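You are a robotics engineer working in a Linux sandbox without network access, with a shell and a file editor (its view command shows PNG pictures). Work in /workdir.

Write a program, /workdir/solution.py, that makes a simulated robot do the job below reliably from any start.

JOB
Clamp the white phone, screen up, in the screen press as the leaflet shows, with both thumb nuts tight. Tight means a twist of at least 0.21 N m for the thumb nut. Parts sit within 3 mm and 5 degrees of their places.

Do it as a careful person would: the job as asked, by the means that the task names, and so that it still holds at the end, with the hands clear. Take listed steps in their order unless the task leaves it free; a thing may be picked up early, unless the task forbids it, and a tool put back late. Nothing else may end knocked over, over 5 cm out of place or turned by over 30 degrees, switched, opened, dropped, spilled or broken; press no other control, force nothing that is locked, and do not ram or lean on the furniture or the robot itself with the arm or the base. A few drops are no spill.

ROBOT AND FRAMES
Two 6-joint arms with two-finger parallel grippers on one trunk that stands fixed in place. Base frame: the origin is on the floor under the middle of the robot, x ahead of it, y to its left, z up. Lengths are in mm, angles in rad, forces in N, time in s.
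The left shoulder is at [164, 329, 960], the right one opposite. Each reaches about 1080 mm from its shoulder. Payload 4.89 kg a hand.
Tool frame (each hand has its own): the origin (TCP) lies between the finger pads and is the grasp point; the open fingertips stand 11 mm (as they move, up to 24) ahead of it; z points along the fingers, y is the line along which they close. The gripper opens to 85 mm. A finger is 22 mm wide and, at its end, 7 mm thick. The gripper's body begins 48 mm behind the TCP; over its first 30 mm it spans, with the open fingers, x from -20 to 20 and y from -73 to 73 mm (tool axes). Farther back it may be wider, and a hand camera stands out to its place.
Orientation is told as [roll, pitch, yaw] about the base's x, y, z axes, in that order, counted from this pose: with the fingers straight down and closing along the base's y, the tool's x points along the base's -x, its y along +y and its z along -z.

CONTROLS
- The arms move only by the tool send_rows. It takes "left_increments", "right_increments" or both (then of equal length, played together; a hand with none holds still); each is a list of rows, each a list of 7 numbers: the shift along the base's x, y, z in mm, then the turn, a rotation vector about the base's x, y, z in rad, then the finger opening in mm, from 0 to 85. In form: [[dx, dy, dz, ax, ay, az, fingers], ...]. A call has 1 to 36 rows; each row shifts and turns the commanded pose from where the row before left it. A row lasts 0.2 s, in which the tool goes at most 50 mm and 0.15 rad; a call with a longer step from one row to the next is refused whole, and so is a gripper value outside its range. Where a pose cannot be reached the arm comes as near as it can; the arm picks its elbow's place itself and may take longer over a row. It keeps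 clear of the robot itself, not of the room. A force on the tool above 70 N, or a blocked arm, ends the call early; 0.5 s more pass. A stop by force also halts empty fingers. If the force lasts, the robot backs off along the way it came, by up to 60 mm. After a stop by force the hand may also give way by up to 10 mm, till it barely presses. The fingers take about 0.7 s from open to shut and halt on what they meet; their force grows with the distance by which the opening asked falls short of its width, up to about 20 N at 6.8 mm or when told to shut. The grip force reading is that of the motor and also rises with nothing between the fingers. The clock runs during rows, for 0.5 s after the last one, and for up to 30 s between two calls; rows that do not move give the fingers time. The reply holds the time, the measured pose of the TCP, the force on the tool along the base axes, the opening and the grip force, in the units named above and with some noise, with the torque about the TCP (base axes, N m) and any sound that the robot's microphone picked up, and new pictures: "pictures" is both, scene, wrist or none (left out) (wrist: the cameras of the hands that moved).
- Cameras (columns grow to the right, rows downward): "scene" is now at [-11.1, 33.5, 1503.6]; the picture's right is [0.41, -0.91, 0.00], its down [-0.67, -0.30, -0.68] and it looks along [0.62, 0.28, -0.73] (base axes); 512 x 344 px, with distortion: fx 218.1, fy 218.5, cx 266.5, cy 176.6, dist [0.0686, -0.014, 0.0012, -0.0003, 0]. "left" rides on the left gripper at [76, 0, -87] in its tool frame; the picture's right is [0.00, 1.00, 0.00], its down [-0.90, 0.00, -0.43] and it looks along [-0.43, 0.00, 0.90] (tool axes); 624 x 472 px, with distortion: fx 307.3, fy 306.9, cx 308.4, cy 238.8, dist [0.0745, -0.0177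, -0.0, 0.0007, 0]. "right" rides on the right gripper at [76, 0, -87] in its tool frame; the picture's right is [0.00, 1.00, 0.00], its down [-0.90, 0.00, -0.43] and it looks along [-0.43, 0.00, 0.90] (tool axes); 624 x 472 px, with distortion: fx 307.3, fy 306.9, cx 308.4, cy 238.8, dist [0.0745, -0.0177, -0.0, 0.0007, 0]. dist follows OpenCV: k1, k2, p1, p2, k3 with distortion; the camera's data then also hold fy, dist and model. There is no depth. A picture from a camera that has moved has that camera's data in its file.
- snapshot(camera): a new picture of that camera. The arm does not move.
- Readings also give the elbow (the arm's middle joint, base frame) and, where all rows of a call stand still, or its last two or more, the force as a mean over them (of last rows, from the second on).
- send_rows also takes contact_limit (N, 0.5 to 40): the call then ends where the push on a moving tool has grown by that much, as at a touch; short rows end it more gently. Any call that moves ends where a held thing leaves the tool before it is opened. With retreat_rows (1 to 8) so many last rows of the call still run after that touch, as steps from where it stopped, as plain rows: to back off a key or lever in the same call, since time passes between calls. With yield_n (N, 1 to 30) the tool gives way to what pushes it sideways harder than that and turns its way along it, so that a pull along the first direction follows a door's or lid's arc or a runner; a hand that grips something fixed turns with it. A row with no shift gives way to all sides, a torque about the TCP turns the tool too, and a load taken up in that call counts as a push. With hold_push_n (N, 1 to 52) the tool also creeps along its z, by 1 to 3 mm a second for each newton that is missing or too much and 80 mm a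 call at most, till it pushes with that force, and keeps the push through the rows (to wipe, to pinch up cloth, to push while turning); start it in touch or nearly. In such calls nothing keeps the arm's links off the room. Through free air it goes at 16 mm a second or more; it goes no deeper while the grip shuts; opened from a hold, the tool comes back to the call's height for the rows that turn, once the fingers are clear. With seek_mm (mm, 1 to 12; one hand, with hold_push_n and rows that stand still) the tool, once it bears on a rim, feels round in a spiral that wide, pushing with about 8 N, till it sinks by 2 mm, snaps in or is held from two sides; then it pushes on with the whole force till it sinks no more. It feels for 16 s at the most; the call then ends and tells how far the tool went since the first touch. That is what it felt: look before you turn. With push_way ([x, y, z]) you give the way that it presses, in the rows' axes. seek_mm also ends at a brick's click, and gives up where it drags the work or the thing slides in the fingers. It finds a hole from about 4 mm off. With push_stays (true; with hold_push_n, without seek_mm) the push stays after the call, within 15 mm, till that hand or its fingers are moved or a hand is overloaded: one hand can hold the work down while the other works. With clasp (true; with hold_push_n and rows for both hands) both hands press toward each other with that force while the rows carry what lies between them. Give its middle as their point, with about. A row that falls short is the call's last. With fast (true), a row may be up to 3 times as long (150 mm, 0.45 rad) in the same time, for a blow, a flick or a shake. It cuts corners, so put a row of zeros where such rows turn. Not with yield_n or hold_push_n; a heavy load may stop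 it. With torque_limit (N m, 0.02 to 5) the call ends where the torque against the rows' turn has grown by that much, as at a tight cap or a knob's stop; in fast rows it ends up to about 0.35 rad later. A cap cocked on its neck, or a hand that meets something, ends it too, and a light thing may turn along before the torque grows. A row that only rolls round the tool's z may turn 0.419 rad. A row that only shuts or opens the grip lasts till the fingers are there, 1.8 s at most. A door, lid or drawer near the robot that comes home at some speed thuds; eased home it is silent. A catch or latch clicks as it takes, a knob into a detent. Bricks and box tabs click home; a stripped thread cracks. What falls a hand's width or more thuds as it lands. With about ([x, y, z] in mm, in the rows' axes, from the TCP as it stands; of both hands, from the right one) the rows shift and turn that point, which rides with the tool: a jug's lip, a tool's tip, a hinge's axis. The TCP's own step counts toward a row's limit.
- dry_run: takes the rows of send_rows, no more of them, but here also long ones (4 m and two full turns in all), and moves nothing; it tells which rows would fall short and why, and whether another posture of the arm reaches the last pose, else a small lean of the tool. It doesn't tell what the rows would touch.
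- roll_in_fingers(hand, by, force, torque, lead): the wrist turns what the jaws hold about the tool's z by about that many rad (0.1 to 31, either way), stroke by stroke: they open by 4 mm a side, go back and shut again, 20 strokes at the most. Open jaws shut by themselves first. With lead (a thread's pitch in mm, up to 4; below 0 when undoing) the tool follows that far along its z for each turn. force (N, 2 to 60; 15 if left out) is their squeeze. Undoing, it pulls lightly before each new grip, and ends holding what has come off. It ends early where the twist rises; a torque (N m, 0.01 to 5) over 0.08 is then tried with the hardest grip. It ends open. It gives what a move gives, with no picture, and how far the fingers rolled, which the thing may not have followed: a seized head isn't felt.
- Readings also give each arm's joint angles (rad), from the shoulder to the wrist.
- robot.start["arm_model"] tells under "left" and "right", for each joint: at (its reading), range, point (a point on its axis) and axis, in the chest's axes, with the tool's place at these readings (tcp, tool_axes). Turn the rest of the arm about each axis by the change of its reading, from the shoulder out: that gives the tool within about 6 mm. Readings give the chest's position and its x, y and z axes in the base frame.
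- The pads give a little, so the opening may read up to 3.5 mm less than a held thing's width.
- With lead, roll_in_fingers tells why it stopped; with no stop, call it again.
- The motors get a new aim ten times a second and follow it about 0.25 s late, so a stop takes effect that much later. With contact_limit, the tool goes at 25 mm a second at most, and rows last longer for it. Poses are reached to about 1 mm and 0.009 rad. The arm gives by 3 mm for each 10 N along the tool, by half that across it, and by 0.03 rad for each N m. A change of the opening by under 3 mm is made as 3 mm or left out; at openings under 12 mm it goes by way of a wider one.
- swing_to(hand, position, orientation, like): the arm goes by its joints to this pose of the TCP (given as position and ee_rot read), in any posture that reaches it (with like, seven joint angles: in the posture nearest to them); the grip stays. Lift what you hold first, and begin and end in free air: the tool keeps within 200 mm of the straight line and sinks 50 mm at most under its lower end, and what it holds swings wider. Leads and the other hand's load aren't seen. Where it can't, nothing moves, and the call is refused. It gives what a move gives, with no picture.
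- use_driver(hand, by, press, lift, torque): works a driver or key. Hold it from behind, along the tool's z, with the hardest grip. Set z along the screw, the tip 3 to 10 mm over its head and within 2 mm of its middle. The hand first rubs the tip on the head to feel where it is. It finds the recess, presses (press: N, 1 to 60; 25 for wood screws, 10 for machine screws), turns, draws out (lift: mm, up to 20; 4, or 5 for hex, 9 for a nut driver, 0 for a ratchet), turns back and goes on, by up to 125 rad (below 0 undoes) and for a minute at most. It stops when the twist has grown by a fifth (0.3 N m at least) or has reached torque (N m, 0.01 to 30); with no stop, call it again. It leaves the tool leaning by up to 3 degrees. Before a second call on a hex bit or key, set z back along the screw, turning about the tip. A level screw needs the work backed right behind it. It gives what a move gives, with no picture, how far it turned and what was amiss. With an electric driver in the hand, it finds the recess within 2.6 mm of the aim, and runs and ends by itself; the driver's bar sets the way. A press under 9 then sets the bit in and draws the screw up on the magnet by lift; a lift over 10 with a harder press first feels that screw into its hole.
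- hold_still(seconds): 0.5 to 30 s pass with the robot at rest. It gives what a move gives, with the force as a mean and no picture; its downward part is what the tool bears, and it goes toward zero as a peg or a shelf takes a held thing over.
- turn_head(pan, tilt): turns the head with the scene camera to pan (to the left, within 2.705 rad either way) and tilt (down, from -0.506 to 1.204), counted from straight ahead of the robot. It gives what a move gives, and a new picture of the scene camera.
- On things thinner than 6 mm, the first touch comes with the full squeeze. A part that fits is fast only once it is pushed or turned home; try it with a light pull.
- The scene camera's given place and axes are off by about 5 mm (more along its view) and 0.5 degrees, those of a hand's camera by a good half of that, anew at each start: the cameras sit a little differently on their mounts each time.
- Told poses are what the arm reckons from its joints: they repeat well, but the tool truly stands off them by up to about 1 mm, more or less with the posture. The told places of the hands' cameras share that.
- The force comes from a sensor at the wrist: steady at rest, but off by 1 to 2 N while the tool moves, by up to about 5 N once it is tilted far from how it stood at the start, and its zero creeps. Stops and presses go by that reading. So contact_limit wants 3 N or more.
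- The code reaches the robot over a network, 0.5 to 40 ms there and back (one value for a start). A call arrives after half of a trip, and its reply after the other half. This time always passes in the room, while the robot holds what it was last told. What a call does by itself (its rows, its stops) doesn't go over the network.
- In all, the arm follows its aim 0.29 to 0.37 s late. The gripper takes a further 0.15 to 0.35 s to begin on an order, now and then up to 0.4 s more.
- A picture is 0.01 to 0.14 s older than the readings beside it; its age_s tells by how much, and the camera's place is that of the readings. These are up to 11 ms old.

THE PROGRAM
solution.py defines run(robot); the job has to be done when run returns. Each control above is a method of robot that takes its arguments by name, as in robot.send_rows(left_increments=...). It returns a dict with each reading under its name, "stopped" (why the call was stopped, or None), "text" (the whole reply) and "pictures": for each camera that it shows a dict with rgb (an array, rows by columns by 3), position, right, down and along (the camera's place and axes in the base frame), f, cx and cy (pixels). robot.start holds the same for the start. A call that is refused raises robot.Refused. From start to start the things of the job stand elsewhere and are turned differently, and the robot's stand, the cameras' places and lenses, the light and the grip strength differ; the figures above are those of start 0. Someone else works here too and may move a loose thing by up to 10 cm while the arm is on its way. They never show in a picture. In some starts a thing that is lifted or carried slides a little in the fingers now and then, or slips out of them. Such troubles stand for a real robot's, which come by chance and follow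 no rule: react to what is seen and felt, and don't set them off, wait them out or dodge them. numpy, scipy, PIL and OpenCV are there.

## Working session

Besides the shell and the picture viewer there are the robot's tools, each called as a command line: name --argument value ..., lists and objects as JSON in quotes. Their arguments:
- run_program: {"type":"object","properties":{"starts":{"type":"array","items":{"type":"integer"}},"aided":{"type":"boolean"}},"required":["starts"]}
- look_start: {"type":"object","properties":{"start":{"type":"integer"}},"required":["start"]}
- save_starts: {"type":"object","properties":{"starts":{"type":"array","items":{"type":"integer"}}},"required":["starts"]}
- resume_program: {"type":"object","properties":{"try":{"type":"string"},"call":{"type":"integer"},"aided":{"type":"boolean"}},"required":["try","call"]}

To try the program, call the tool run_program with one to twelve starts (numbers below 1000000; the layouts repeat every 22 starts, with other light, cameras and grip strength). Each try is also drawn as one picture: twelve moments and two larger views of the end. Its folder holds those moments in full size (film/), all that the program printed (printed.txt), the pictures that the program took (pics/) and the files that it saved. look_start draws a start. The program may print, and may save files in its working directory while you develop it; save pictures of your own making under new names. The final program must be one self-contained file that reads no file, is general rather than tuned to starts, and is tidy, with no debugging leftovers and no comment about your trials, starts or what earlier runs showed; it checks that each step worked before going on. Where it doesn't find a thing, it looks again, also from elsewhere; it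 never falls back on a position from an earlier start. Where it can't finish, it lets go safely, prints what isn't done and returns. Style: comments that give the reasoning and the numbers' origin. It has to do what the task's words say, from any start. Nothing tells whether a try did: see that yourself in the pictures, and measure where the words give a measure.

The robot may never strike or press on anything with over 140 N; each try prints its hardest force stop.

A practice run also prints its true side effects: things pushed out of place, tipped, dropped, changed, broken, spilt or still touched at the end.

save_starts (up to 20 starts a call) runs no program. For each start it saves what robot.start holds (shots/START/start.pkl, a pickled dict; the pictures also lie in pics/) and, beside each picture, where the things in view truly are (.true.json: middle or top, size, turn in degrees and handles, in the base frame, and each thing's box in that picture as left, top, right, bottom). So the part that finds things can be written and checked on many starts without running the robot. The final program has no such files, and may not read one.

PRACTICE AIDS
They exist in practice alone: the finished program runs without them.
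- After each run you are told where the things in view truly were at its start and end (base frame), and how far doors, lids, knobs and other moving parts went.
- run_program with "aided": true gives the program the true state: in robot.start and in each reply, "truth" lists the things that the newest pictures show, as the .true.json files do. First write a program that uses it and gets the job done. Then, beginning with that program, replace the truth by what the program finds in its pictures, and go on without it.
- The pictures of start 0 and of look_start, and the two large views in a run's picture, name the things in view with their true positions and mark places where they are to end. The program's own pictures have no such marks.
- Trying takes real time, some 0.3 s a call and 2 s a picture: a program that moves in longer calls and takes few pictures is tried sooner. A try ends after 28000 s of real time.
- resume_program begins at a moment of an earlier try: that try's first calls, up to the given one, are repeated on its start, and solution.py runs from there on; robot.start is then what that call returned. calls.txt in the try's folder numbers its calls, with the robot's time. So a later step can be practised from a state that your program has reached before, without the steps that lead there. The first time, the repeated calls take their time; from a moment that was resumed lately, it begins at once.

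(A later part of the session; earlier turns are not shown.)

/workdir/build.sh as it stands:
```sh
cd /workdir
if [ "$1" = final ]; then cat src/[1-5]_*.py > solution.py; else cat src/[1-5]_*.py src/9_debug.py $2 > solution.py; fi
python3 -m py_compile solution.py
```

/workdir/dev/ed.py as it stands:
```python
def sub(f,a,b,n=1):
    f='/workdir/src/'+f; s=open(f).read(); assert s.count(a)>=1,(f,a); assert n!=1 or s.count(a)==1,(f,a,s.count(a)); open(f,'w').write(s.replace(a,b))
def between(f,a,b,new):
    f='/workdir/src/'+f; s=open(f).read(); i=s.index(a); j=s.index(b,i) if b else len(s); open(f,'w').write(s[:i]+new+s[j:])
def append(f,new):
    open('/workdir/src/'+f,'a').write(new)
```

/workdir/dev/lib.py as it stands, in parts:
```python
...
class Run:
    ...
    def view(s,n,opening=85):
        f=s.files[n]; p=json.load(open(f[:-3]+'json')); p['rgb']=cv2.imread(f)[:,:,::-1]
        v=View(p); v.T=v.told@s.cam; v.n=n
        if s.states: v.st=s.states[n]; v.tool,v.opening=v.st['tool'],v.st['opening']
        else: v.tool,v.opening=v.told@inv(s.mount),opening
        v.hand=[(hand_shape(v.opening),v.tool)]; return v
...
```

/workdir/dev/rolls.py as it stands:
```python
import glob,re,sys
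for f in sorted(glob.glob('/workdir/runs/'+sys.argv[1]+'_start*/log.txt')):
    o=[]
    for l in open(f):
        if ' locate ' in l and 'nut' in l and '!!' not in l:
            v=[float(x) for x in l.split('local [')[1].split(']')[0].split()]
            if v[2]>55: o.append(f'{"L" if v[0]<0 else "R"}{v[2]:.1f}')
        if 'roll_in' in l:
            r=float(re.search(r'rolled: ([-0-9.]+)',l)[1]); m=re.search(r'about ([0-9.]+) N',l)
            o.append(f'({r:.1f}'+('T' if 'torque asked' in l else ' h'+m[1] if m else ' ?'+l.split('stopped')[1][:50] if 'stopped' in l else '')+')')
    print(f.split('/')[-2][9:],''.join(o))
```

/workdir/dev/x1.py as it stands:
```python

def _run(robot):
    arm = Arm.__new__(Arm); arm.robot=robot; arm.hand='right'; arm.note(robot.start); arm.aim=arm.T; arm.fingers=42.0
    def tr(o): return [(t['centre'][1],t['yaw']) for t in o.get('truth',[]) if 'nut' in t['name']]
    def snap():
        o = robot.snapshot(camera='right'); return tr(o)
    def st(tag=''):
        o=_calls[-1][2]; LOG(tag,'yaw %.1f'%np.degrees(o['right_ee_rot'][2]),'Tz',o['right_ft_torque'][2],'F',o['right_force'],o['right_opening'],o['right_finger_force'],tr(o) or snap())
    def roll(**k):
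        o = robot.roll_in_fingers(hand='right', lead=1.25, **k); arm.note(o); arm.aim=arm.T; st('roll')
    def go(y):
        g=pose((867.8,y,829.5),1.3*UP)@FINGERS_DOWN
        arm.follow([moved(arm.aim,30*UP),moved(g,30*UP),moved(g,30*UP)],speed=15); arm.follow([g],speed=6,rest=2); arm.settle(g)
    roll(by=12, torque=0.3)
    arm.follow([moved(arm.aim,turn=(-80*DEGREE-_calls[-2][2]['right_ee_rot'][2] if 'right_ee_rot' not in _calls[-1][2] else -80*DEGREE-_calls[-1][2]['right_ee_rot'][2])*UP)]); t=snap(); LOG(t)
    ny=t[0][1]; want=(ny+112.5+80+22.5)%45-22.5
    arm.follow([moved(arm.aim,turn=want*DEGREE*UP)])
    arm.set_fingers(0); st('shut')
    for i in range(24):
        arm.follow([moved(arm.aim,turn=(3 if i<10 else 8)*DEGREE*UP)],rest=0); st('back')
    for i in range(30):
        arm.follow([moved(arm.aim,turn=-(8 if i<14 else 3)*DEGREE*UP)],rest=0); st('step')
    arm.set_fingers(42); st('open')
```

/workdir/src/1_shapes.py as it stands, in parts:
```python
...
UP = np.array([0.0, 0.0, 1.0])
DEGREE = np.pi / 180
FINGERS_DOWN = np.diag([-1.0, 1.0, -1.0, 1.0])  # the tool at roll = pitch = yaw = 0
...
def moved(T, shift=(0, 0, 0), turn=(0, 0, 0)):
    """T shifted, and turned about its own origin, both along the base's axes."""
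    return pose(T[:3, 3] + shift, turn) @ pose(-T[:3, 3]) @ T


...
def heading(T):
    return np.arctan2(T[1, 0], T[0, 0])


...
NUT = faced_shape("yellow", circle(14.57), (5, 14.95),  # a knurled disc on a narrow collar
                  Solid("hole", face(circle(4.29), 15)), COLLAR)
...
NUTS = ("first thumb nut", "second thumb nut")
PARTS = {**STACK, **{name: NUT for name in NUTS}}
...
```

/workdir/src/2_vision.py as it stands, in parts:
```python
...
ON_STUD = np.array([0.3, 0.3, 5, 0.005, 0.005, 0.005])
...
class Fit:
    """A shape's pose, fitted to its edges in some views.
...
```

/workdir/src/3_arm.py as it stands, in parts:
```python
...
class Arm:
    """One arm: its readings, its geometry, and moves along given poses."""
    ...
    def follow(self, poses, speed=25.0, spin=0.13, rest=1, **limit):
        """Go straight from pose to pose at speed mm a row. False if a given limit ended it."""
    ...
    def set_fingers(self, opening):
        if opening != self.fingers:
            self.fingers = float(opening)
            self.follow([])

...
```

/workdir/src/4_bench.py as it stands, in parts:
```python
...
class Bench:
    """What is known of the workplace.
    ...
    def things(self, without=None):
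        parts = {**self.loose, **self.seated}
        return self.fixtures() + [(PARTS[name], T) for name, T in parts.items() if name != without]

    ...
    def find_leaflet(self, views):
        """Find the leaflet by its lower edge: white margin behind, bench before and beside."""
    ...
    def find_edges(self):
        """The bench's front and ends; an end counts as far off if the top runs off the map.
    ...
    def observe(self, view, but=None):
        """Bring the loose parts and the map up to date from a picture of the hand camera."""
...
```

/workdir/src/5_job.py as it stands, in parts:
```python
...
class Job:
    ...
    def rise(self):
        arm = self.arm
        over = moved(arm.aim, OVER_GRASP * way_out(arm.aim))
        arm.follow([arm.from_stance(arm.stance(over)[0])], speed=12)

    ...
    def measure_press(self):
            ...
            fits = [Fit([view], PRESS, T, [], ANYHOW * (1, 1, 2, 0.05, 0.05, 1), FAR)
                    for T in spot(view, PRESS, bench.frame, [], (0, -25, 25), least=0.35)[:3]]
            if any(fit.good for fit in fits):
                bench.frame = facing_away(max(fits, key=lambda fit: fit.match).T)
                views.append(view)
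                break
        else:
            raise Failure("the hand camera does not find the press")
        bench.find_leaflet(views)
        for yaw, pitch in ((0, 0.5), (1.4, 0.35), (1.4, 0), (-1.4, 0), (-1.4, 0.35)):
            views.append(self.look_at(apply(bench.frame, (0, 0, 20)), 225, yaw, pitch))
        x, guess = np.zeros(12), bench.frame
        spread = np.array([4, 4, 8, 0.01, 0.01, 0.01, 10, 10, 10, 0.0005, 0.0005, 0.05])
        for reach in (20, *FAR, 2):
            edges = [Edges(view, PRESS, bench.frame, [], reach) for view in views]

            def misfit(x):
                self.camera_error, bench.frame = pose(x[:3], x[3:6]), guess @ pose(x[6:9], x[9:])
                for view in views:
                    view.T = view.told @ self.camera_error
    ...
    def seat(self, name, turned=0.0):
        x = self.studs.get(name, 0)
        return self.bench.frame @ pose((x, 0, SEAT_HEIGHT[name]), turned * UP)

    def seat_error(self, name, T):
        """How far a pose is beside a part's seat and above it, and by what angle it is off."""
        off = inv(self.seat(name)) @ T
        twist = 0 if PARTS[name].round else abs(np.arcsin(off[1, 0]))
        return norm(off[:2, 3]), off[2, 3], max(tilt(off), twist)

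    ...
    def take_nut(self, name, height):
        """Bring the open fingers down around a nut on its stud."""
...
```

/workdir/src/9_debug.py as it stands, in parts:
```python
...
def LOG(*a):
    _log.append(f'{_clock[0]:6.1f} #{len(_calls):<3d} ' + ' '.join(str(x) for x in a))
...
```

```bash
cd /workdir; cat > /tmp/e1.py <<'E'
exec(open('/workdir/dev/ed.py').read())
sub('5_job.py','''        bench.find_leaflet(views)
        for yaw, pitch in''','''        bench.find_leaflet(views)
        bench.observe(view)
        bench.find_edges()  # again, since the arm may have hidden an end from the scene camera
        for yaw, pitch in''')
E
python3 /tmp/e1.py
cat > dev/t25.py <<'E'
exec(open('/workdir/dev/lib.py').read())
for run in sys.argv[1:]:
    r=Run(run); n=r.snaps[-1]; j=Job(None); b=j.bench=Bench(r.frame); st=r.states[n]; b.leaflet=st['leaflet']; b.seated=st['seated']; v=r.view(n); o=[]; th=[]
    for name in NUTS:
        f=Fit([v],NUT,j.seat(name),b.things(name),ON_STUD); o.append(f'{f.share:.2f} {f.match:.2f} {np.array(j.seat_error(name,f.T))*(1,1,57.3)}'); th.append((PARTS[name],f.T))
    print(run,*o)
E
python3 dev/t25.py $(ls runs | grep 020_ | grep -v start26); python3 dev/rolls.py 020
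```

```text
020_start22 1.00 0.99 [0.05 0.05 0.03] 1.00 1.00 [ 0.02 -0.33  0.01]
020_start23 1.00 0.98 [0.06 0.15 0.03] 1.00 1.00 [0.15 0.04 0.04]
020_start24 1.00 0.98 [ 0.05 -0.5   0.03] 1.00 1.00 [ 0.11 -0.42  0.03]
020_start25 1.00 0.98 [0.09 0.84 0.03] 1.00 0.98 [ 0.35 -0.5   0.08]
020_start27 1.00 0.97 [0.05 0.11 0.04] 1.00 1.00 [ 0.11 -1.72  0.03]
020_start28 1.00 0.96 [ 0.06 -0.04  0.03] 1.00 1.00 [ 0.07 -0.32  0.02]
020_start29 1.00 0.97 [ 0.06 -0.59  0.03] 1.00 1.00 [ 0.02 -0.31  0.01]
020_start39 1.00 0.98 [ 0.06 -0.57  0.03] 1.00 1.00 [ 0.14 -0.58  0.03]
020_start41 1.00 0.99 [0.08 0.48 0.03] 1.00 0.99 [0.27 0.57 0.06]
020_start42 1.00 0.99 [ 0.1  -0.39  0.04] 1.00 1.00 [0.15 0.02 0.04]
020_start43 1.00 0.99 [0.04 0.67 0.03] 1.00 1.00 [ 0.13 -0.45  0.03]
22 L70.1(19.9)L66.0(13.6)L63.4R70.6(20.2)R66.4(15.5)R63.3(1.4T)(0.2T)(0.3T)(0.3T)(0.3T)(1.0T)(0.3T)(0.0T)
23 L70.1(19.4)L66.6(16.8)L62.9R70.4(19.7)R66.6(16.5)R63.6(0.0T)(0.0T)(0.2T)(0.0T)(0.2T)(0.0T)(0.0T)(0.2T)
24 L70.1(19.5)L66.3(15.3)L63.1R70.4(19.7)R66.6(16.5)R63.1(0.0T)(0.5T)(0.1T)(1.6)(1.6)(0.1T)(0.3T)(0.1T)
25 L70.0(19.4)L66.2(14.8)L63.3R70.8(19.7)R66.9(18.0 h0.50)R63.2(0.2T)(0.2T)(0.3T)(0.3T)(0.3T)(0.3T)(0.3T)(1.0T)
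26 
27 L70.2(19.5)L66.5(12.5 h0.64)L63.5R70.2(19.7)R66.5(16.0)R63.1(2.6)(0.3T)(2.6)(0.3T)(2.6)(0.3T)(0.3T)(0.3T)(0.3T)(0.3T)(0.4T)(0.2T)(0.4T)(0.3T)
28 L70.3(19.4)L66.1(14.0)L63.6R70.1(19.7)R65.9(12.9)R63.5(2.6)(2.6)(0.6T)(0.0T)(0.0T)(0.0T)(0.0T)(0.0T)(0.0T)(0.0T)
29 L70.8(19.4)L66.9(18.0)L63.2R69.9(19.7)R66.2(14.5)R63.2(0.3T)(0.0T)(0.7T)(1.0T)(0.0T)(0.9T)(0.0T)(0.0T)
39 L69.9(19.4)L66.1(14.3)L63.6R70.7(19.7)R66.7(17.2)R63.5(0.3T)(0.8T)(1.0T)(0.3T)(1.0T)(1.0T)(0.6T)(0.0T)
41 L70.7(19.5)L66.8(17.8)L63.1R69.8(19.7)R66.0(13.4)R63.4(0.5T)(0.0T)(0.1T)(0.0T)(0.3T)(0.0T)(0.4T)(0.0T)
42 L70.3(19.4)L66.7(17.2)L63.2R70.1(19.7)R66.1(14.3)R63.6(0.8T)(0.1T)(0.4T)(0.1T)(0.3T)(0.1T)(0.2T)(0.3T)
43 L69.7(19.4)L65.9(13.2)L63.5R70.8(19.7)R66.7(17.0)R63.2(0.7T)(0.3T)(0.0T)(0.2T)(0.0T)(0.3T)(0.0T)(0.3T)
```

```bash
cd /workdir; tail -32 runs/020_start28/log.txt | cut -c1-260; tail -8 runs/020_start28/calls.txt; ls dev runs/020_start28; ls runs/019_start0
```

```text
 755.9 #297     send_rows {'contact_limit': 8} [] [868.8, -305.0, 832.9]  F [-0.9, -0.5, 0.2] T [0.07, -0.11, 0.01] 42.3
 800.4 #299     roll_in_fingers {'lead': 1.25, 'by': 12.933711976731459} ['fingers rolled: 12.933', 'strokes: 5'] [867.8, -304.7, 831.7] [0.009, -0.004, -2.203] F [-0.5, -0.5, -0.3] T [0.08, -0.07, 0.02] 40.9
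 801.8 #300 run_down ('second thumb nut',) done 
 801.8 #300 mount ('second thumb nut',) done False
 810.8 #303 locate second thumb nut [ 868.23 -304.58  804.28] [  0.   0. -90.] local [90.08 -0.02 63.52] [0. 0. 0.]
 810.8 #303 mount ('second thumb nut',) done True
 823.1 #309     send_rows {'contact_limit': 8} [] [868.3, -304.2, 830.7]  F [-0.6, -0.3, 0.1] T [0.06, -0.06, 0.02] 42.7
 831.5 #310     roll_in_fingers {'lead': 1.25, 'by': 2.6, 'torque': 0.24} ['fingers rolled: 2.601', 'strokes: 2'] [868.2, -305.3, 830.5] [-0.002, -0.002, -1.3] F [-0.6, -0.4, -0.4] T [0.07, -0.08, 0.01] 44.1
 843.7 #315     send_rows {'contact_limit': 8} [] [868.0, -124.3, 831.0]  F [-0.4, -0.1, -0.5] T [0.01, -0.04, 0.02] 44.1
 852.4 #316     roll_in_fingers {'lead': 1.25, 'by': 2.6, 'torque': 0.24} ['fingers rolled: 2.601', 'strokes: 2'] [868.1, -125.6, 830.5] [0.0, 0.0, -1.299] F [-0.5, -0.3, 0.3] T [0.05, -0.05, 0.01] 44.1
 853.8 #317 tighten () done False
 865.3 #321     send_rows {'contact_limit': 8} [] [868.6, -304.6, 831.2]  F [-0.7, -0.4, -0.1] T [0.07, -0.08, 0.01] 44.1
 879.9 #322     roll_in_fingers {'lead': 1.25, 'by': 2.6, 'torque': 0.24} ['fingers rolled: 0.628', 'strokes: 2', 'stopped: the twist at the wrist rose to the torque asked for'] [867.7, -305.3, 831.4] [0.002, 0.003, 1.166] F [-0.4, -0.1, 0.0] T [0.02, -0.04, 0
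 888.8 #327     send_rows {'contact_limit': 8} [] [868.6, -124.2, 831.6]  F [-0.6, -0.8, -0.4] T [0.13, -0.08, 0.01] 42.3
 902.8 #329     roll_in_fingers {'lead': 1.25, 'by': 2.6, 'torque': 0.24} ['fingers rolled: 0.017', 'strokes: 2', 'stopped: the twist at the wrist rose to the torque asked for'] [868.2, -124.1, 830.7] [0.0, 0.004, 1.236] F [0.1, -0.4, 0.2] T [0.06, 0.02, 0.01]
 912.7 #335     send_rows {'contact_limit': 8} [] [869.3, -304.5, 831.3]  F [-0.4, -0.4, 0.2] T [0.08, -0.03, 0.0] 42.0
 926.3 #337     roll_in_fingers {'lead': 1.25, 'by': 1.6, 'torque': 0.36} ['fingers rolled: 0.0', 'strokes: 2', 'stopped: the twist at the wrist rose to the torque asked for'] [868.3, -303.9, 831.6] [0.0, -0.004, 1.262] F [-0.7, -0.4, -0.4] T [0.06, -0.09, 0.0
 935.2 #342     send_rows {'contact_limit': 8} [] [868.3, -124.5, 831.1]  F [-0.5, -0.6, 0.5] T [0.1, -0.07, 0.0] 42.0
 948.0 #343     roll_in_fingers {'lead': 1.25, 'by': 1.6, 'torque': 0.36} ['fingers rolled: 0.017', 'strokes: 2', 'stopped: the twist at the wrist rose to the torque asked for'] [868.3, -124.3, 831.4] [0.0, 0.0, 1.178] F [-1.0, -0.8, -0.6] T [0.12, -0.13, 0.01
 956.9 #348     send_rows {'contact_limit': 8} [] [867.9, -304.7, 830.6]  F [-1.2, 0.1, 0.0] T [-0.01, -0.16, 0.01] 41.3
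 969.9 #349     roll_in_fingers {'lead': 1.25, 'by': 1.6, 'torque': 0.36} ['fingers rolled: 0.017', 'strokes: 2', 'stopped: the twist at the wrist rose to the torque asked for'] [868.0, -304.6, 830.9] [0.0, -0.004, 1.185] F [-0.7, -0.5, -0.3] T [0.08, -0.08, 0
 978.8 #354     send_rows {'contact_limit': 8} [] [868.6, -124.3, 830.5]  F [-1.1, -0.1, -0.2] T [0.02, -0.14, 0.02] 41.3
 991.5 #355     roll_in_fingers {'lead': 1.25, 'by': 1.6, 'torque': 0.36} ['fingers rolled: 0.017', 'strokes: 2', 'stopped: the twist at the wrist rose to the torque asked for'] [868.4, -123.9, 830.8] [0.0, 0.003, 1.173] F [-0.5, -0.5, -0.2] T [0.07, -0.06, 0.
1001.4 #361     send_rows {'contact_limit': 8} [] [868.4, -304.1, 830.8]  F [-0.8, -0.3, -0.2] T [0.03, -0.1, 0.0] 42.0
1013.9 #362     roll_in_fingers {'lead': 1.25, 'by': 1.6, 'torque': 0.24} ['fingers rolled: 0.017', 'strokes: 2', 'stopped: the twist at the wrist rose to the torque asked for'] [868.3, -304.0, 831.1] [0.0, 0.0, 1.15] F [-0.3, -0.2, -0.1] T [0.03, -0.04, 0.0] 
1023.8 #368     send_rows {'contact_limit': 8} [] [868.9, -124.6, 830.7]  F [-1.1, -0.1, 0.3] T [0.0, -0.15, 0.02] 42.0
1037.5 #370     roll_in_fingers {'lead': 1.25, 'by': 1.6, 'torque': 0.24} ['fingers rolled: 0.017', 'strokes: 2', 'stopped: the twist at the wrist rose to the torque asked for'] [868.3, -124.4, 830.8] [0.0, -0.001, 1.187] F [-0.3, -0.1, -0.1] T [0.02, -0.04, 0
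1038.9 #371 tighten () done True
1044.7 #374 inspect () done True
1047.5 #376 recover () done 
1051.5 #377 withdraw () done 
1051.5 #377 real 1428 cpu 53
370 1037.5 s roll_in_fingers
371 1038.9 s send_rows
372 1040.4 s send_rows
373 1044.7 s send_rows
374 1044.7 s snapshot
375 1046.0 s send_rows
376 1047.5 s send_rows
377 1051.5 s send_rows
dev:
ba.py
base.py
cal.pkl
cal10.pkl
cam.py
col.py
dims.pkl
dims.py
dims2.py
ed.py
lib.py
margins.py
misc.py
mont.py
reach.py
rolls.py
show.py
slips.py
t1.py
t10.py
t11.py
t12.py
t13.py
t14.py
t14b.py
t15.py
t16.py
t17.py
t18.py
t19.py
t2.py
t20.py
t21.py
t22.py
t23.py
t24.py
t25.py
t26.py
t3.py
t4.py
t5.py
t6.py
t7.py
t8.py
t9.py
tri.py
wall.py
x1.py
x_drop.py
x_dry.py
xh.py

runs/020_start28:
calls.pkl
calls.txt
film
film.png
log.txt
pics
printed.txt
solution.py
states.pkl
calls.txt
dry.pkl
film
film.png
pics
printed.txt
solution.py
```

```bash
cd /workdir; cat dev/x_dry.py | head -20; python3 - <<'E'
import pickle,numpy as np
s=pickle.load(open('/workdir/runs/020_start28/states.pkl','rb')); st=s[max(s)]
code=f'''

def _run(robot):
    j=Job(robot); b=j.bench=Bench(np.array({st['frame'].tolist()})); b.leaflet=np.array({st['leaflet'].tolist()}); b.left,b.right,b.front={tuple(float(x) for x in st['edges'])}
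    import copy
    if 'arm_model' not in robot.start: robot.start['arm_model']={pickle.load(open('/workdir/shots/6/start.pkl','rb'))['arm_model']!r}
    a=j.arm=Arm(robot,'right'); b.seated={{n:j.seat(n) for n in PARTS}}
    def tr():
        o=robot.snapshot(camera='right'); print([(t) for t in o['truth'] if 'nut' in str(t)])
    for name in NUTS:
        j.take_nut(name,63.3); tr(); a.set_fingers(0); a.follow([],rest=3); print(name,'shut',a.torque,a.force,a.opening)
        for k in range(14):
            a.follow([moved(a.aim,turn=(-0.015 if k<8 else -0.06)*UP)],rest=2); print(k,round(heading(a.T@FINGERS_DOWN),3),a.torque,a.force,a.opening)
        tr(); a.set_fingers(42); j.rise()
'''
open('/workdir/dev/x_tq.py','w').write(code.replace('array(','np.array(').replace('np.np.','np.'))
E
sh build.sh dev dev/x_tq.py
```

```text
def run(robot):
    j=Job(robot); j.find_press(); arm=j.arm; b=j.bench
    j.travel(b.frame@pose((0,-120,200),np.pi/2*UP)@FINGERS_DOWN)
    rng=np.random.default_rng(int(b.frame[0,3]))
    out=[]; s0=arm.stance(arm.aim)[0]
    for k in range(900):
        while True:
            s=np.array([s0[0]+rng.uniform(-.3,.3),rng.uniform(350,820),rng.uniform(765,850),rng.uniform(-1.1,1.1),rng.uniform(-1.0,1.0),rng.uniform(-2.9,2.9)])
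            T=arm.from_stance(s)
            if tilt(T)>np.pi-MOST_LEAN and arm.stance(T)[2]>5: break
        rows=[]; at=arm.aim
        for u in np.linspace(0,1,13)[1:]:
            Q=arm.from_stance(s0+(s-s0)*u); rows.append([*map(float,(Q-at)[:3,3]),*map(float,turn_between(at,Q)),85.]); at=Q
        r=robot.dry_run(**{arm.hand+'_increments':rows})
        out.append((s,arm.stance(T)[2],{a:v for a,v in r.items() if a!='pictures'}))
    pickle.dump(out,open('dry.pkl','wb'))
    print(out[0][2])
```

resume_program --try "020_start28" --call 371 --aided true

```text
start 28: the program ran to its end; ended at 1103 s after 53 calls; force stops 0; side effects: none; picture: runs/024_start28/film.png
truly, at the start (base frame, mm): green pad middle [905.0, -33.0, 744.0], turned 1.0 degrees; white phone middle [732.0, -19.0, 745.0], turned -105.0 degrees; red pad middle [907.0, -434.0, 744.0], turned 83.0 degrees; pressure plate middle [792.0, -377.0, 748.0], turned -66.0 degrees; bridge bar middle [665.0, -260.0, 745.0], turned -91.0 degrees; thumb nut middle [930.0, 33.0, 747.0], turned -28.0 degrees; thumb nut middle [645.0, -41.0, 747.0], turned -109.0 degrees; cleaning tray middle [800.0, 185.0, 754.0], turned -90.0 degrees
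truly, at the end (base frame, mm): green pad middle [868.0, -215.0, 756.0], turned -90.0 degrees; white phone middle [868.0, -215.0, 765.0], turned -90.0 degrees; red pad middle [868.0, -215.0, 773.0], turned 90.0 degrees; pressure plate middle [868.0, -216.0, 785.0], turned -90.0 degrees; bridge bar middle [869.0, -215.0, 798.0], turned -90.0 degrees; thumb nut middle [868.0, -125.0, 811.0], turned 0.0 degrees; thumb nut middle [868.0, -305.0, 811.0], turned -94.0 degrees; leaflet middle [1104.0, -308.0, 873.0], turned -81.0 degrees; swab tube middle [718.0, 730.0, 779.0], turned -90.0 degrees; microfibre cloth middle [823.0, 495.0, 742.0], its own corners [[644.0, 627.0, 741.0], [687.0, 318.0, 741.0], [1002.0, 366.0, 741.0], [957.0, 667.0, 741.0]], 99% lying open
: [803.0, 818.0]}, {'name': 'thumb nut', 'centre': [868.0, -305.0, 811.0], 'size': [29.0, 29.0, 15.0], 'yaw': -92.0, 'tilt': 0, 'foot_top_z': [803.0, 818.0]}]
first thumb nut shut [ 0.13 -0.3  -0.2 ] [-1.1 -0.4  0.5] 27.6
0 1.278 [ 0.02 -0.29 -0.21] [-1.4 -0.2  0.3] 27.6
1 1.262 [ 0.03  0.04 -0.21] [0.6 0.  0.4] 27.3
2 1.246 [ 0.06 -0.16 -0.18] [-1.9 -0.5  1.3] 27.3
3 1.234 [ 0.14 -0.34 -0.13] [-1.8 -0.9  0.8] 27.3
4 1.225 [ 0.07 -0.2   0.02] [-2.  -0.8  1.5] 26.9
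5 1.211 [0.12 0.02 0.15] [-0.5 -0.7  0.3] 26.9
6 1.201 [ 0.04 -0.13  0.3 ] [-1.5 -0.8  1.3] 26.9
7 1.19 [ 0.19 -0.19  0.31] [ 0.  -0.9  0. ] 26.9
8 1.136 [0.24 0.   0.47] [ 0.  -0.1  0.5] 27.3
9 1.075 [0.05 0.   0.53] [-1.   0.2  0.9] 27.6
10 1.014 [ 0.16 -0.04  0.4 ] [-1.3  0.1  0.6] 28.0
11 0.951 [0.18 0.01 0.38] [ 0.6 -0.5  0.1] 28.3
12 0.892 [0.14 0.04 0.38] [-1.2  0.   0.7] 28.7
13 0.831 [-0.04 -0.09  0.28] [-1.  -0.5  1. ] 28.7
[{'name': 'thumb nut', 'centre': [868.0, -125.0, 811.0], 'size': [29.0, 29.0, 15.0], 'yaw': 0.0, 'tilt': 0, 'foot_top_z': [803.0, 818.0]}, {'name': 'thumb nut', 'centre': [868.0, -305.0, 811.0], 'size': [29.0, 29.0, 15.0], 'yaw': -92.0, 'tilt': 0, 'foot_top_z': [803.0, 818.0]}]
[{'name': 'thumb nut', 'centre': [868.0, -125.0, 811.0], 'size': [29.0, 29.0, 15.0], 'yaw': 0.0, 'tilt': 0, 'foot_top_z': [803.0, 818.0]}, {'name': 'thumb nut', 'centre': [868.0, -305.0, 811.0], 'size': [29.0, 29.0, 15.0], 'yaw': -92.0, 'tilt': 0, 'foot_top_z': [803.0, 818.0]}]
second thumb nut shut [ 0.12 -0.24 -0.15] [-3.7  0.2 -0.4] 28.0
0 1.283 [ 0.06  0.05 -0.03] [-6.6  0.   1.4] 28.0
1 1.273 [ 0.03  0.1  -0.08] [-5.6  0.2  1. ] 28.0
2 1.25 [ 0.09 -0.2  -0.14] [-6.2 -0.1  0. ] 27.6
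3 1.234 [ 0.07  0.   -0.17] [-4.7  0.1 -0.2] 27.6
4 1.22 [ 0.16 -0.22 -0.2 ] [-7.2 -0.4  1.5] 27.3
5 1.206 [ 0.04  0.2  -0.24] [-5.5  0.6  0.7] 27.3
6 1.194 [ 0.06  0.15 -0.1 ] [-4.4  0.2 -0.2] 27.3
7 1.181 [0.08 0.15 0.05] [-4.3  0.3  0.3] 26.9
8 1.136 [ 0.08 -0.17  0.41] [-6.3 -0.2  1.8] 26.9
9 1.078 [0.24 0.1  0.47] [-4.   0.   0.2] 27.3
10 1.012 [ 0.   -0.06  0.53] [-5.7  1.1  1.6] 27.6
11 0.953 [-0.08 -0.16  0.44] [-1.4 -0.2  0.8] 28.0
12 0.89 [0.22 0.01 0.33] [-4.   0.1  0.3] 28.3
13 0.826 [ 0.08 -0.03  0.37] [-4.7  1.1  1. ] 28.7
[{'name': 'thumb nut', 'centre': [868.0, -125.0, 811.0], 'size': [29.0, 29.0, 15.0], 'yaw': 0.0, 'tilt': 0, 'foot_top_z': [803.0, 818.0]}, {'name': 'thumb nut', 'centre': [868.0, -305.0, 811.0], 'size': [29.0, 29.0, 15.0], 'yaw': -94.0, 'tilt': 0, 'foot_top_z': [803.0, 818.0]}]
```

```bash
cd /workdir; grep 'tighten' runs/020_start25/log.txt runs/020_start24/log.txt; cat > dev/mk_tq.py <<'E'
import pickle,numpy as np,sys
s=pickle.load(open(f'/workdir/runs/{sys.argv[1]}/states.pkl','rb')); st=s[max(s)]
code=f'''

def _run(robot):
    j=Job(robot); b=j.bench=Bench(np.array({st['frame'].tolist()})); b.leaflet=np.array({st['leaflet'].tolist()}); b.left,b.right,b.front={tuple(float(x) for x in st['edges'])}
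    if 'arm_model' not in robot.start: robot.start['arm_model']={pickle.load(open('/workdir/shots/6/start.pkl','rb'))['arm_model']!r}
    a=j.arm=Arm(robot,'right'); b.seated={{n:j.seat(n) for n in PARTS}}
    def tr():
        o=robot.snapshot(camera='right'); return [t['yaw'] for t in o['truth'] if 'nut' in str(t)]
    for name in NUTS:
        j.take_nut(name,63.3); print(tr()); a.set_fingers(0); a.follow([],rest=3); print(name,'shut',a.torque[2],tr())
        for k in range(10):
            a.follow([moved(a.aim,turn=-0.035*UP)],rest=2); print(a.torque[2],tr(),end='; ')
        print(); a.set_fingers(42); j.rise()
'''
open('/workdir/dev/x_tq.py','w').write(code.replace('array(','np.array(').replace('np.np.','np.'))
E
python3 dev/mk_tq.py 020_start25; sh build.sh dev dev/x_tq.py
```

```text
runs/020_start25/log.txt:1127.8 #373 tighten () done True
runs/020_start24/log.txt: 952.5 #306 tighten () done True
```

resume_program --try "020_start25" --call 373 --aided true

```text
start 25: the program ran to its end; ended at 1186 s after 65 calls; force stops 0; side effects: none; picture: runs/025_start25/film.png
truly, at the start (base frame, mm): green pad middle [923.0, -48.0, 744.0], turned -172.0 degrees; white phone middle [723.0, -116.0, 745.0], turned -89.0 degrees; red pad middle [848.0, -401.0, 744.0], turned -80.0 degrees; pressure plate middle [727.0, -296.0, 748.0], turned -90.0 degrees; bridge bar middle [652.0, -288.0, 745.0], turned -86.0 degrees; thumb nut middle [946.0, -408.0, 747.0], turned -175.0 degrees; thumb nut middle [938.0, -248.0, 747.0], turned -50.0 degrees
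truly, at the end (base frame, mm): green pad middle [868.0, -215.0, 756.0], turned 90.0 degrees; white phone middle [868.0, -215.0, 765.0], turned -90.0 degrees; red pad middle [868.0, -215.0, 773.0], turned -90.0 degrees; pressure plate middle [868.0, -215.0, 785.0], turned -90.0 degrees; bridge bar middle [868.0, -215.0, 798.0], turned -90.0 degrees; thumb nut middle [868.0, -305.0, 810.0], turned 168.0 degrees; thumb nut middle [868.0, -125.0, 811.0], turned 60.0 degrees; leaflet middle [1138.0, -287.0, 873.0], turned -82.0 degrees; microfibre cloth middle [823.0, 495.0, 742.0], its own corners [[644.0, 627.0, 741.0], [687.0, 318.0, 741.0], [1002.0, 366.0, 741.0], [957.0, 667.0, 741.0]], 99% lying open
[168.0, 63.0]
first thumb nut shut 0.1 [168.0, 63.0]
0.13 [168.0, 62.0]; 0.1 [168.0, 61.0]; 0.26 [168.0, 60.0]; 0.23 [168.0, 60.0]; 0.19 [168.0, 60.0]; 0.19 [168.0, 60.0]; 0.16 [168.0, 60.0]; 0.12 [168.0, 60.0]; 0.11 [168.0, 60.0]; 0.08 [168.0, 60.0]; 
[168.0, 60.0]
second thumb nut shut -0.06 [168.0, 60.0]
0.08 [168.0, 60.0]; 0.05 [168.0, 60.0]; 0.03 [168.0, 60.0]; 0.03 [168.0, 60.0]; -0.03 [168.0, 60.0]; -0.05 [168.0, 60.0]; -0.11 [168.0, 60.0]; -0.14 [168.0, 60.0]; 0.07 [169.0, 60.0]; 0.37 [168.0, 60.0];
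```

```bash
cd /workdir; grep -n 'roll_in\|mount' runs/020_start25/log.txt | tail -14 | cut -c1-280; cat > dev/mk_tq.py <<'E'
import pickle,numpy as np,sys
s=pickle.load(open(f'/workdir/runs/{sys.argv[1]}/states.pkl','rb')); st=s[max(s)]
code=f'''

def _run(robot):
    j=Job(robot); b=j.bench=Bench(np.array({st['frame'].tolist()})); b.leaflet=np.array({st['leaflet'].tolist()}); b.left,b.right,b.front={tuple(float(x) for x in st['edges'])}
    j.camera_error=np.array({st['cam'].tolist()})
    if 'arm_model' not in robot.start: robot.start['arm_model']={pickle.load(open('/workdir/shots/6/start.pkl','rb'))['arm_model']!r}
    a=j.arm=Arm(robot,'right'); b.seated={{n:j.seat(n) for n in PARTS}}
    def tr(new=False):
        o=robot.snapshot(camera='right') if new else _calls[-1][2]
        return [t['yaw'] for t in sorted(o.get('truth',[]),key=lambda t:-t.get('centre',(0,0))[1]) if 'nut' in t['name']]
'''+open(sys.argv[2]).read()
open('/workdir/dev/x_tq.py','w').write(code.replace('array(','np.array(').replace('np.np.','np.'))
E
cat > /tmp/b.py <<'E'
    for name in NUTS*2:
        j.take_nut(name,63.3); LOG('Q',name,tr(1)); a.set_fingers(0); a.follow([],rest=3); LOG('Q shut',a.torque[2],tr(),_calls[-1][2]['right_finger_force'])
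        for k in range(64):
            a.follow([moved(a.aim,turn=-DEGREE*UP)],rest=1); LOG('Q',round(np.degrees(heading(a.T@FINGERS_DOWN)),1),a.torque[2],tr(),a.opening,a.force)
        LOG('Q',tr(1)); a.set_fingers(42); j.rise()
E
python3 dev/mk_tq.py 020_start25 /tmp/b.py; sh build.sh dev dev/x_tq.py
```

```text
134: 737.1 #297 mount ('second thumb nut',) done False
137: 821.2 #305     roll_in_fingers {'lead': 1.25, 'by': 31.0} ['fingers rolled: 19.722', 'strokes: 7'] [868.8, -304.6, 835.3] [0.0, 0.014, -2.712] F [0.1, 0.1, -0.2] T [-0.02, 0.04, -0.02] 41.3
139: 822.7 #306 mount ('second thumb nut',) done False
142: 928.2 #316     roll_in_fingers {'lead': 1.25, 'by': 18.24161559932448} ['fingers rolled: 17.977', 'strokes: 9', 'stopped: it turns too hard, or the strokes slip, at about 0.50 N m'] [868.5, -304.9, 832.5] [0.005, -0.005, 1.096] F [0.2, 0.4, 0.1] T [-0.04, 0.03, -0.01] 41.3
144: 929.6 #317 mount ('second thumb nut',) done False
146: 936.7 #320 mount ('second thumb nut',) done True
148: 961.8 #326     roll_in_fingers {'lead': 1.25, 'by': 2.6, 'torque': 0.24} ['fingers rolled: 0.157', 'strokes: 2', 'stopped: the twist at the wrist rose to the torque asked for'] [868.2, -304.7, 830.6] [0.002, 0.0, 1.007] F [0.4, 0.2, 0.4] T [-0.03, 0.06, 0.01] 43.2
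150: 984.1 #332     roll_in_fingers {'lead': 1.25, 'by': 2.6, 'torque': 0.24} ['fingers rolled: 0.157', 'strokes: 2', 'stopped: the twist at the wrist rose to the torque asked for'] [868.1, -124.8, 830.7] [0.0, 0.0, 1.057] F [0.0, 0.1, 0.4] T [0.0, 0.01, 0.0] 43.2
152:1010.2 #341     roll_in_fingers {'lead': 1.25, 'by': 1.6, 'torque': 0.36} ['fingers rolled: 0.314', 'strokes: 2', 'stopped: the twist at the wrist rose to the torque asked for'] [868.1, -305.0, 830.6] [0.002, 0.0, 0.958] F [-0.2, 0.5, 0.1] T [-0.06, -0.01, 0.0] 43.2
154:1032.5 #347     roll_in_fingers {'lead': 1.25, 'by': 1.6, 'torque': 0.36} ['fingers rolled: 0.314', 'strokes: 2', 'stopped: the twist at the wrist rose to the torque asked for'] [868.3, -124.8, 830.9] [0.002, 0.0, 0.929] F [-0.1, 0.1, 0.7] T [-0.01, 0.0, 0.01] 43.2
156:1054.8 #353     roll_in_fingers {'lead': 1.25, 'by': 1.6, 'torque': 0.36} ['fingers rolled: 0.332', 'strokes: 2', 'stopped: the twist at the wrist rose to the torque asked for'] [868.3, -305.0, 830.8] [0.002, 0.0, 0.948] F [0.1, 0.4, 0.4] T [-0.04, 0.03, -0.01] 43.2
158:1077.3 #359     roll_in_fingers {'lead': 1.25, 'by': 1.6, 'torque': 0.36} ['fingers rolled: 0.332', 'strokes: 2', 'stopped: the twist at the wrist rose to the torque asked for'] [868.5, -124.8, 830.9] [0.001, 0.0, 0.814] F [0.7, 0.0, 0.1] T [0.01, 0.11, 0.0] 43.2
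160:1099.5 #365     roll_in_fingers {'lead': 1.25, 'by': 1.6, 'torque': 0.24} ['fingers rolled: 0.314', 'strokes: 2', 'stopped: the twist at the wrist rose to the torque asked for'] [868.5, -304.8, 830.7] [0.002, 0.0, 0.962] F [-0.1, -0.2, -0.3] T [0.03, -0.01, 0.0] 43.2
162:1126.3 #372     roll_in_fingers {'lead': 1.25, 'by': 1.6, 'torque': 0.24} ['fingers rolled: 0.96', 'strokes: 2', 'stopped: the twist at the wrist rose to the torque asked for'] [868.3, -124.9, 830.9] [0.002, 0.0, 0.705] F [0.0, 0.4, 0.3] T [-0.04, -0.01, 0.0] 43.2
```

resume_program --try "020_start25" --call 373 --aided true

```text
start 25: the program ran to its end; ended at 1460 s after 299 calls; force stops 0; side effects: none; picture: runs/026_start25/film.png
truly, at the start (base frame, mm): green pad middle [923.0, -48.0, 744.0], turned -172.0 degrees; white phone middle [723.0, -116.0, 745.0], turned -89.0 degrees; red pad middle [848.0, -401.0, 744.0], turned -80.0 degrees; pressure plate middle [727.0, -296.0, 748.0], turned -90.0 degrees; bridge bar middle [652.0, -288.0, 745.0], turned -86.0 degrees; thumb nut middle [946.0, -408.0, 747.0], turned -175.0 degrees; thumb nut middle [938.0, -248.0, 747.0], turned -50.0 degrees
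truly, at the end (base frame, mm): green pad middle [868.0, -215.0, 756.0], turned 90.0 degrees; white phone middle [868.0, -215.0, 765.0], turned -90.0 degrees; red pad middle [868.0, -215.0, 773.0], turned -90.0 degrees; pressure plate middle [868.0, -215.0, 785.0], turned -90.0 degrees; bridge bar middle [868.0, -215.0, 798.0], turned -90.0 degrees; thumb nut middle [868.0, -305.0, 810.0], turned 166.0 degrees; thumb nut middle [868.0, -125.0, 811.0], turned 37.0 degrees; leaflet middle [1138.0, -287.0, 873.0], turned -82.0 degrees; swab tube middle [718.0, 730.0, 779.0], turned -90.0 degrees; microfibre cloth middle [823.0, 495.0, 742.0], its own corners [[644.0, 627.0, 741.0], [687.0, 318.0, 741.0], [1002.0, 366.0, 741.0], [957.0, 667.0, 741.0]], 99% lying open
```

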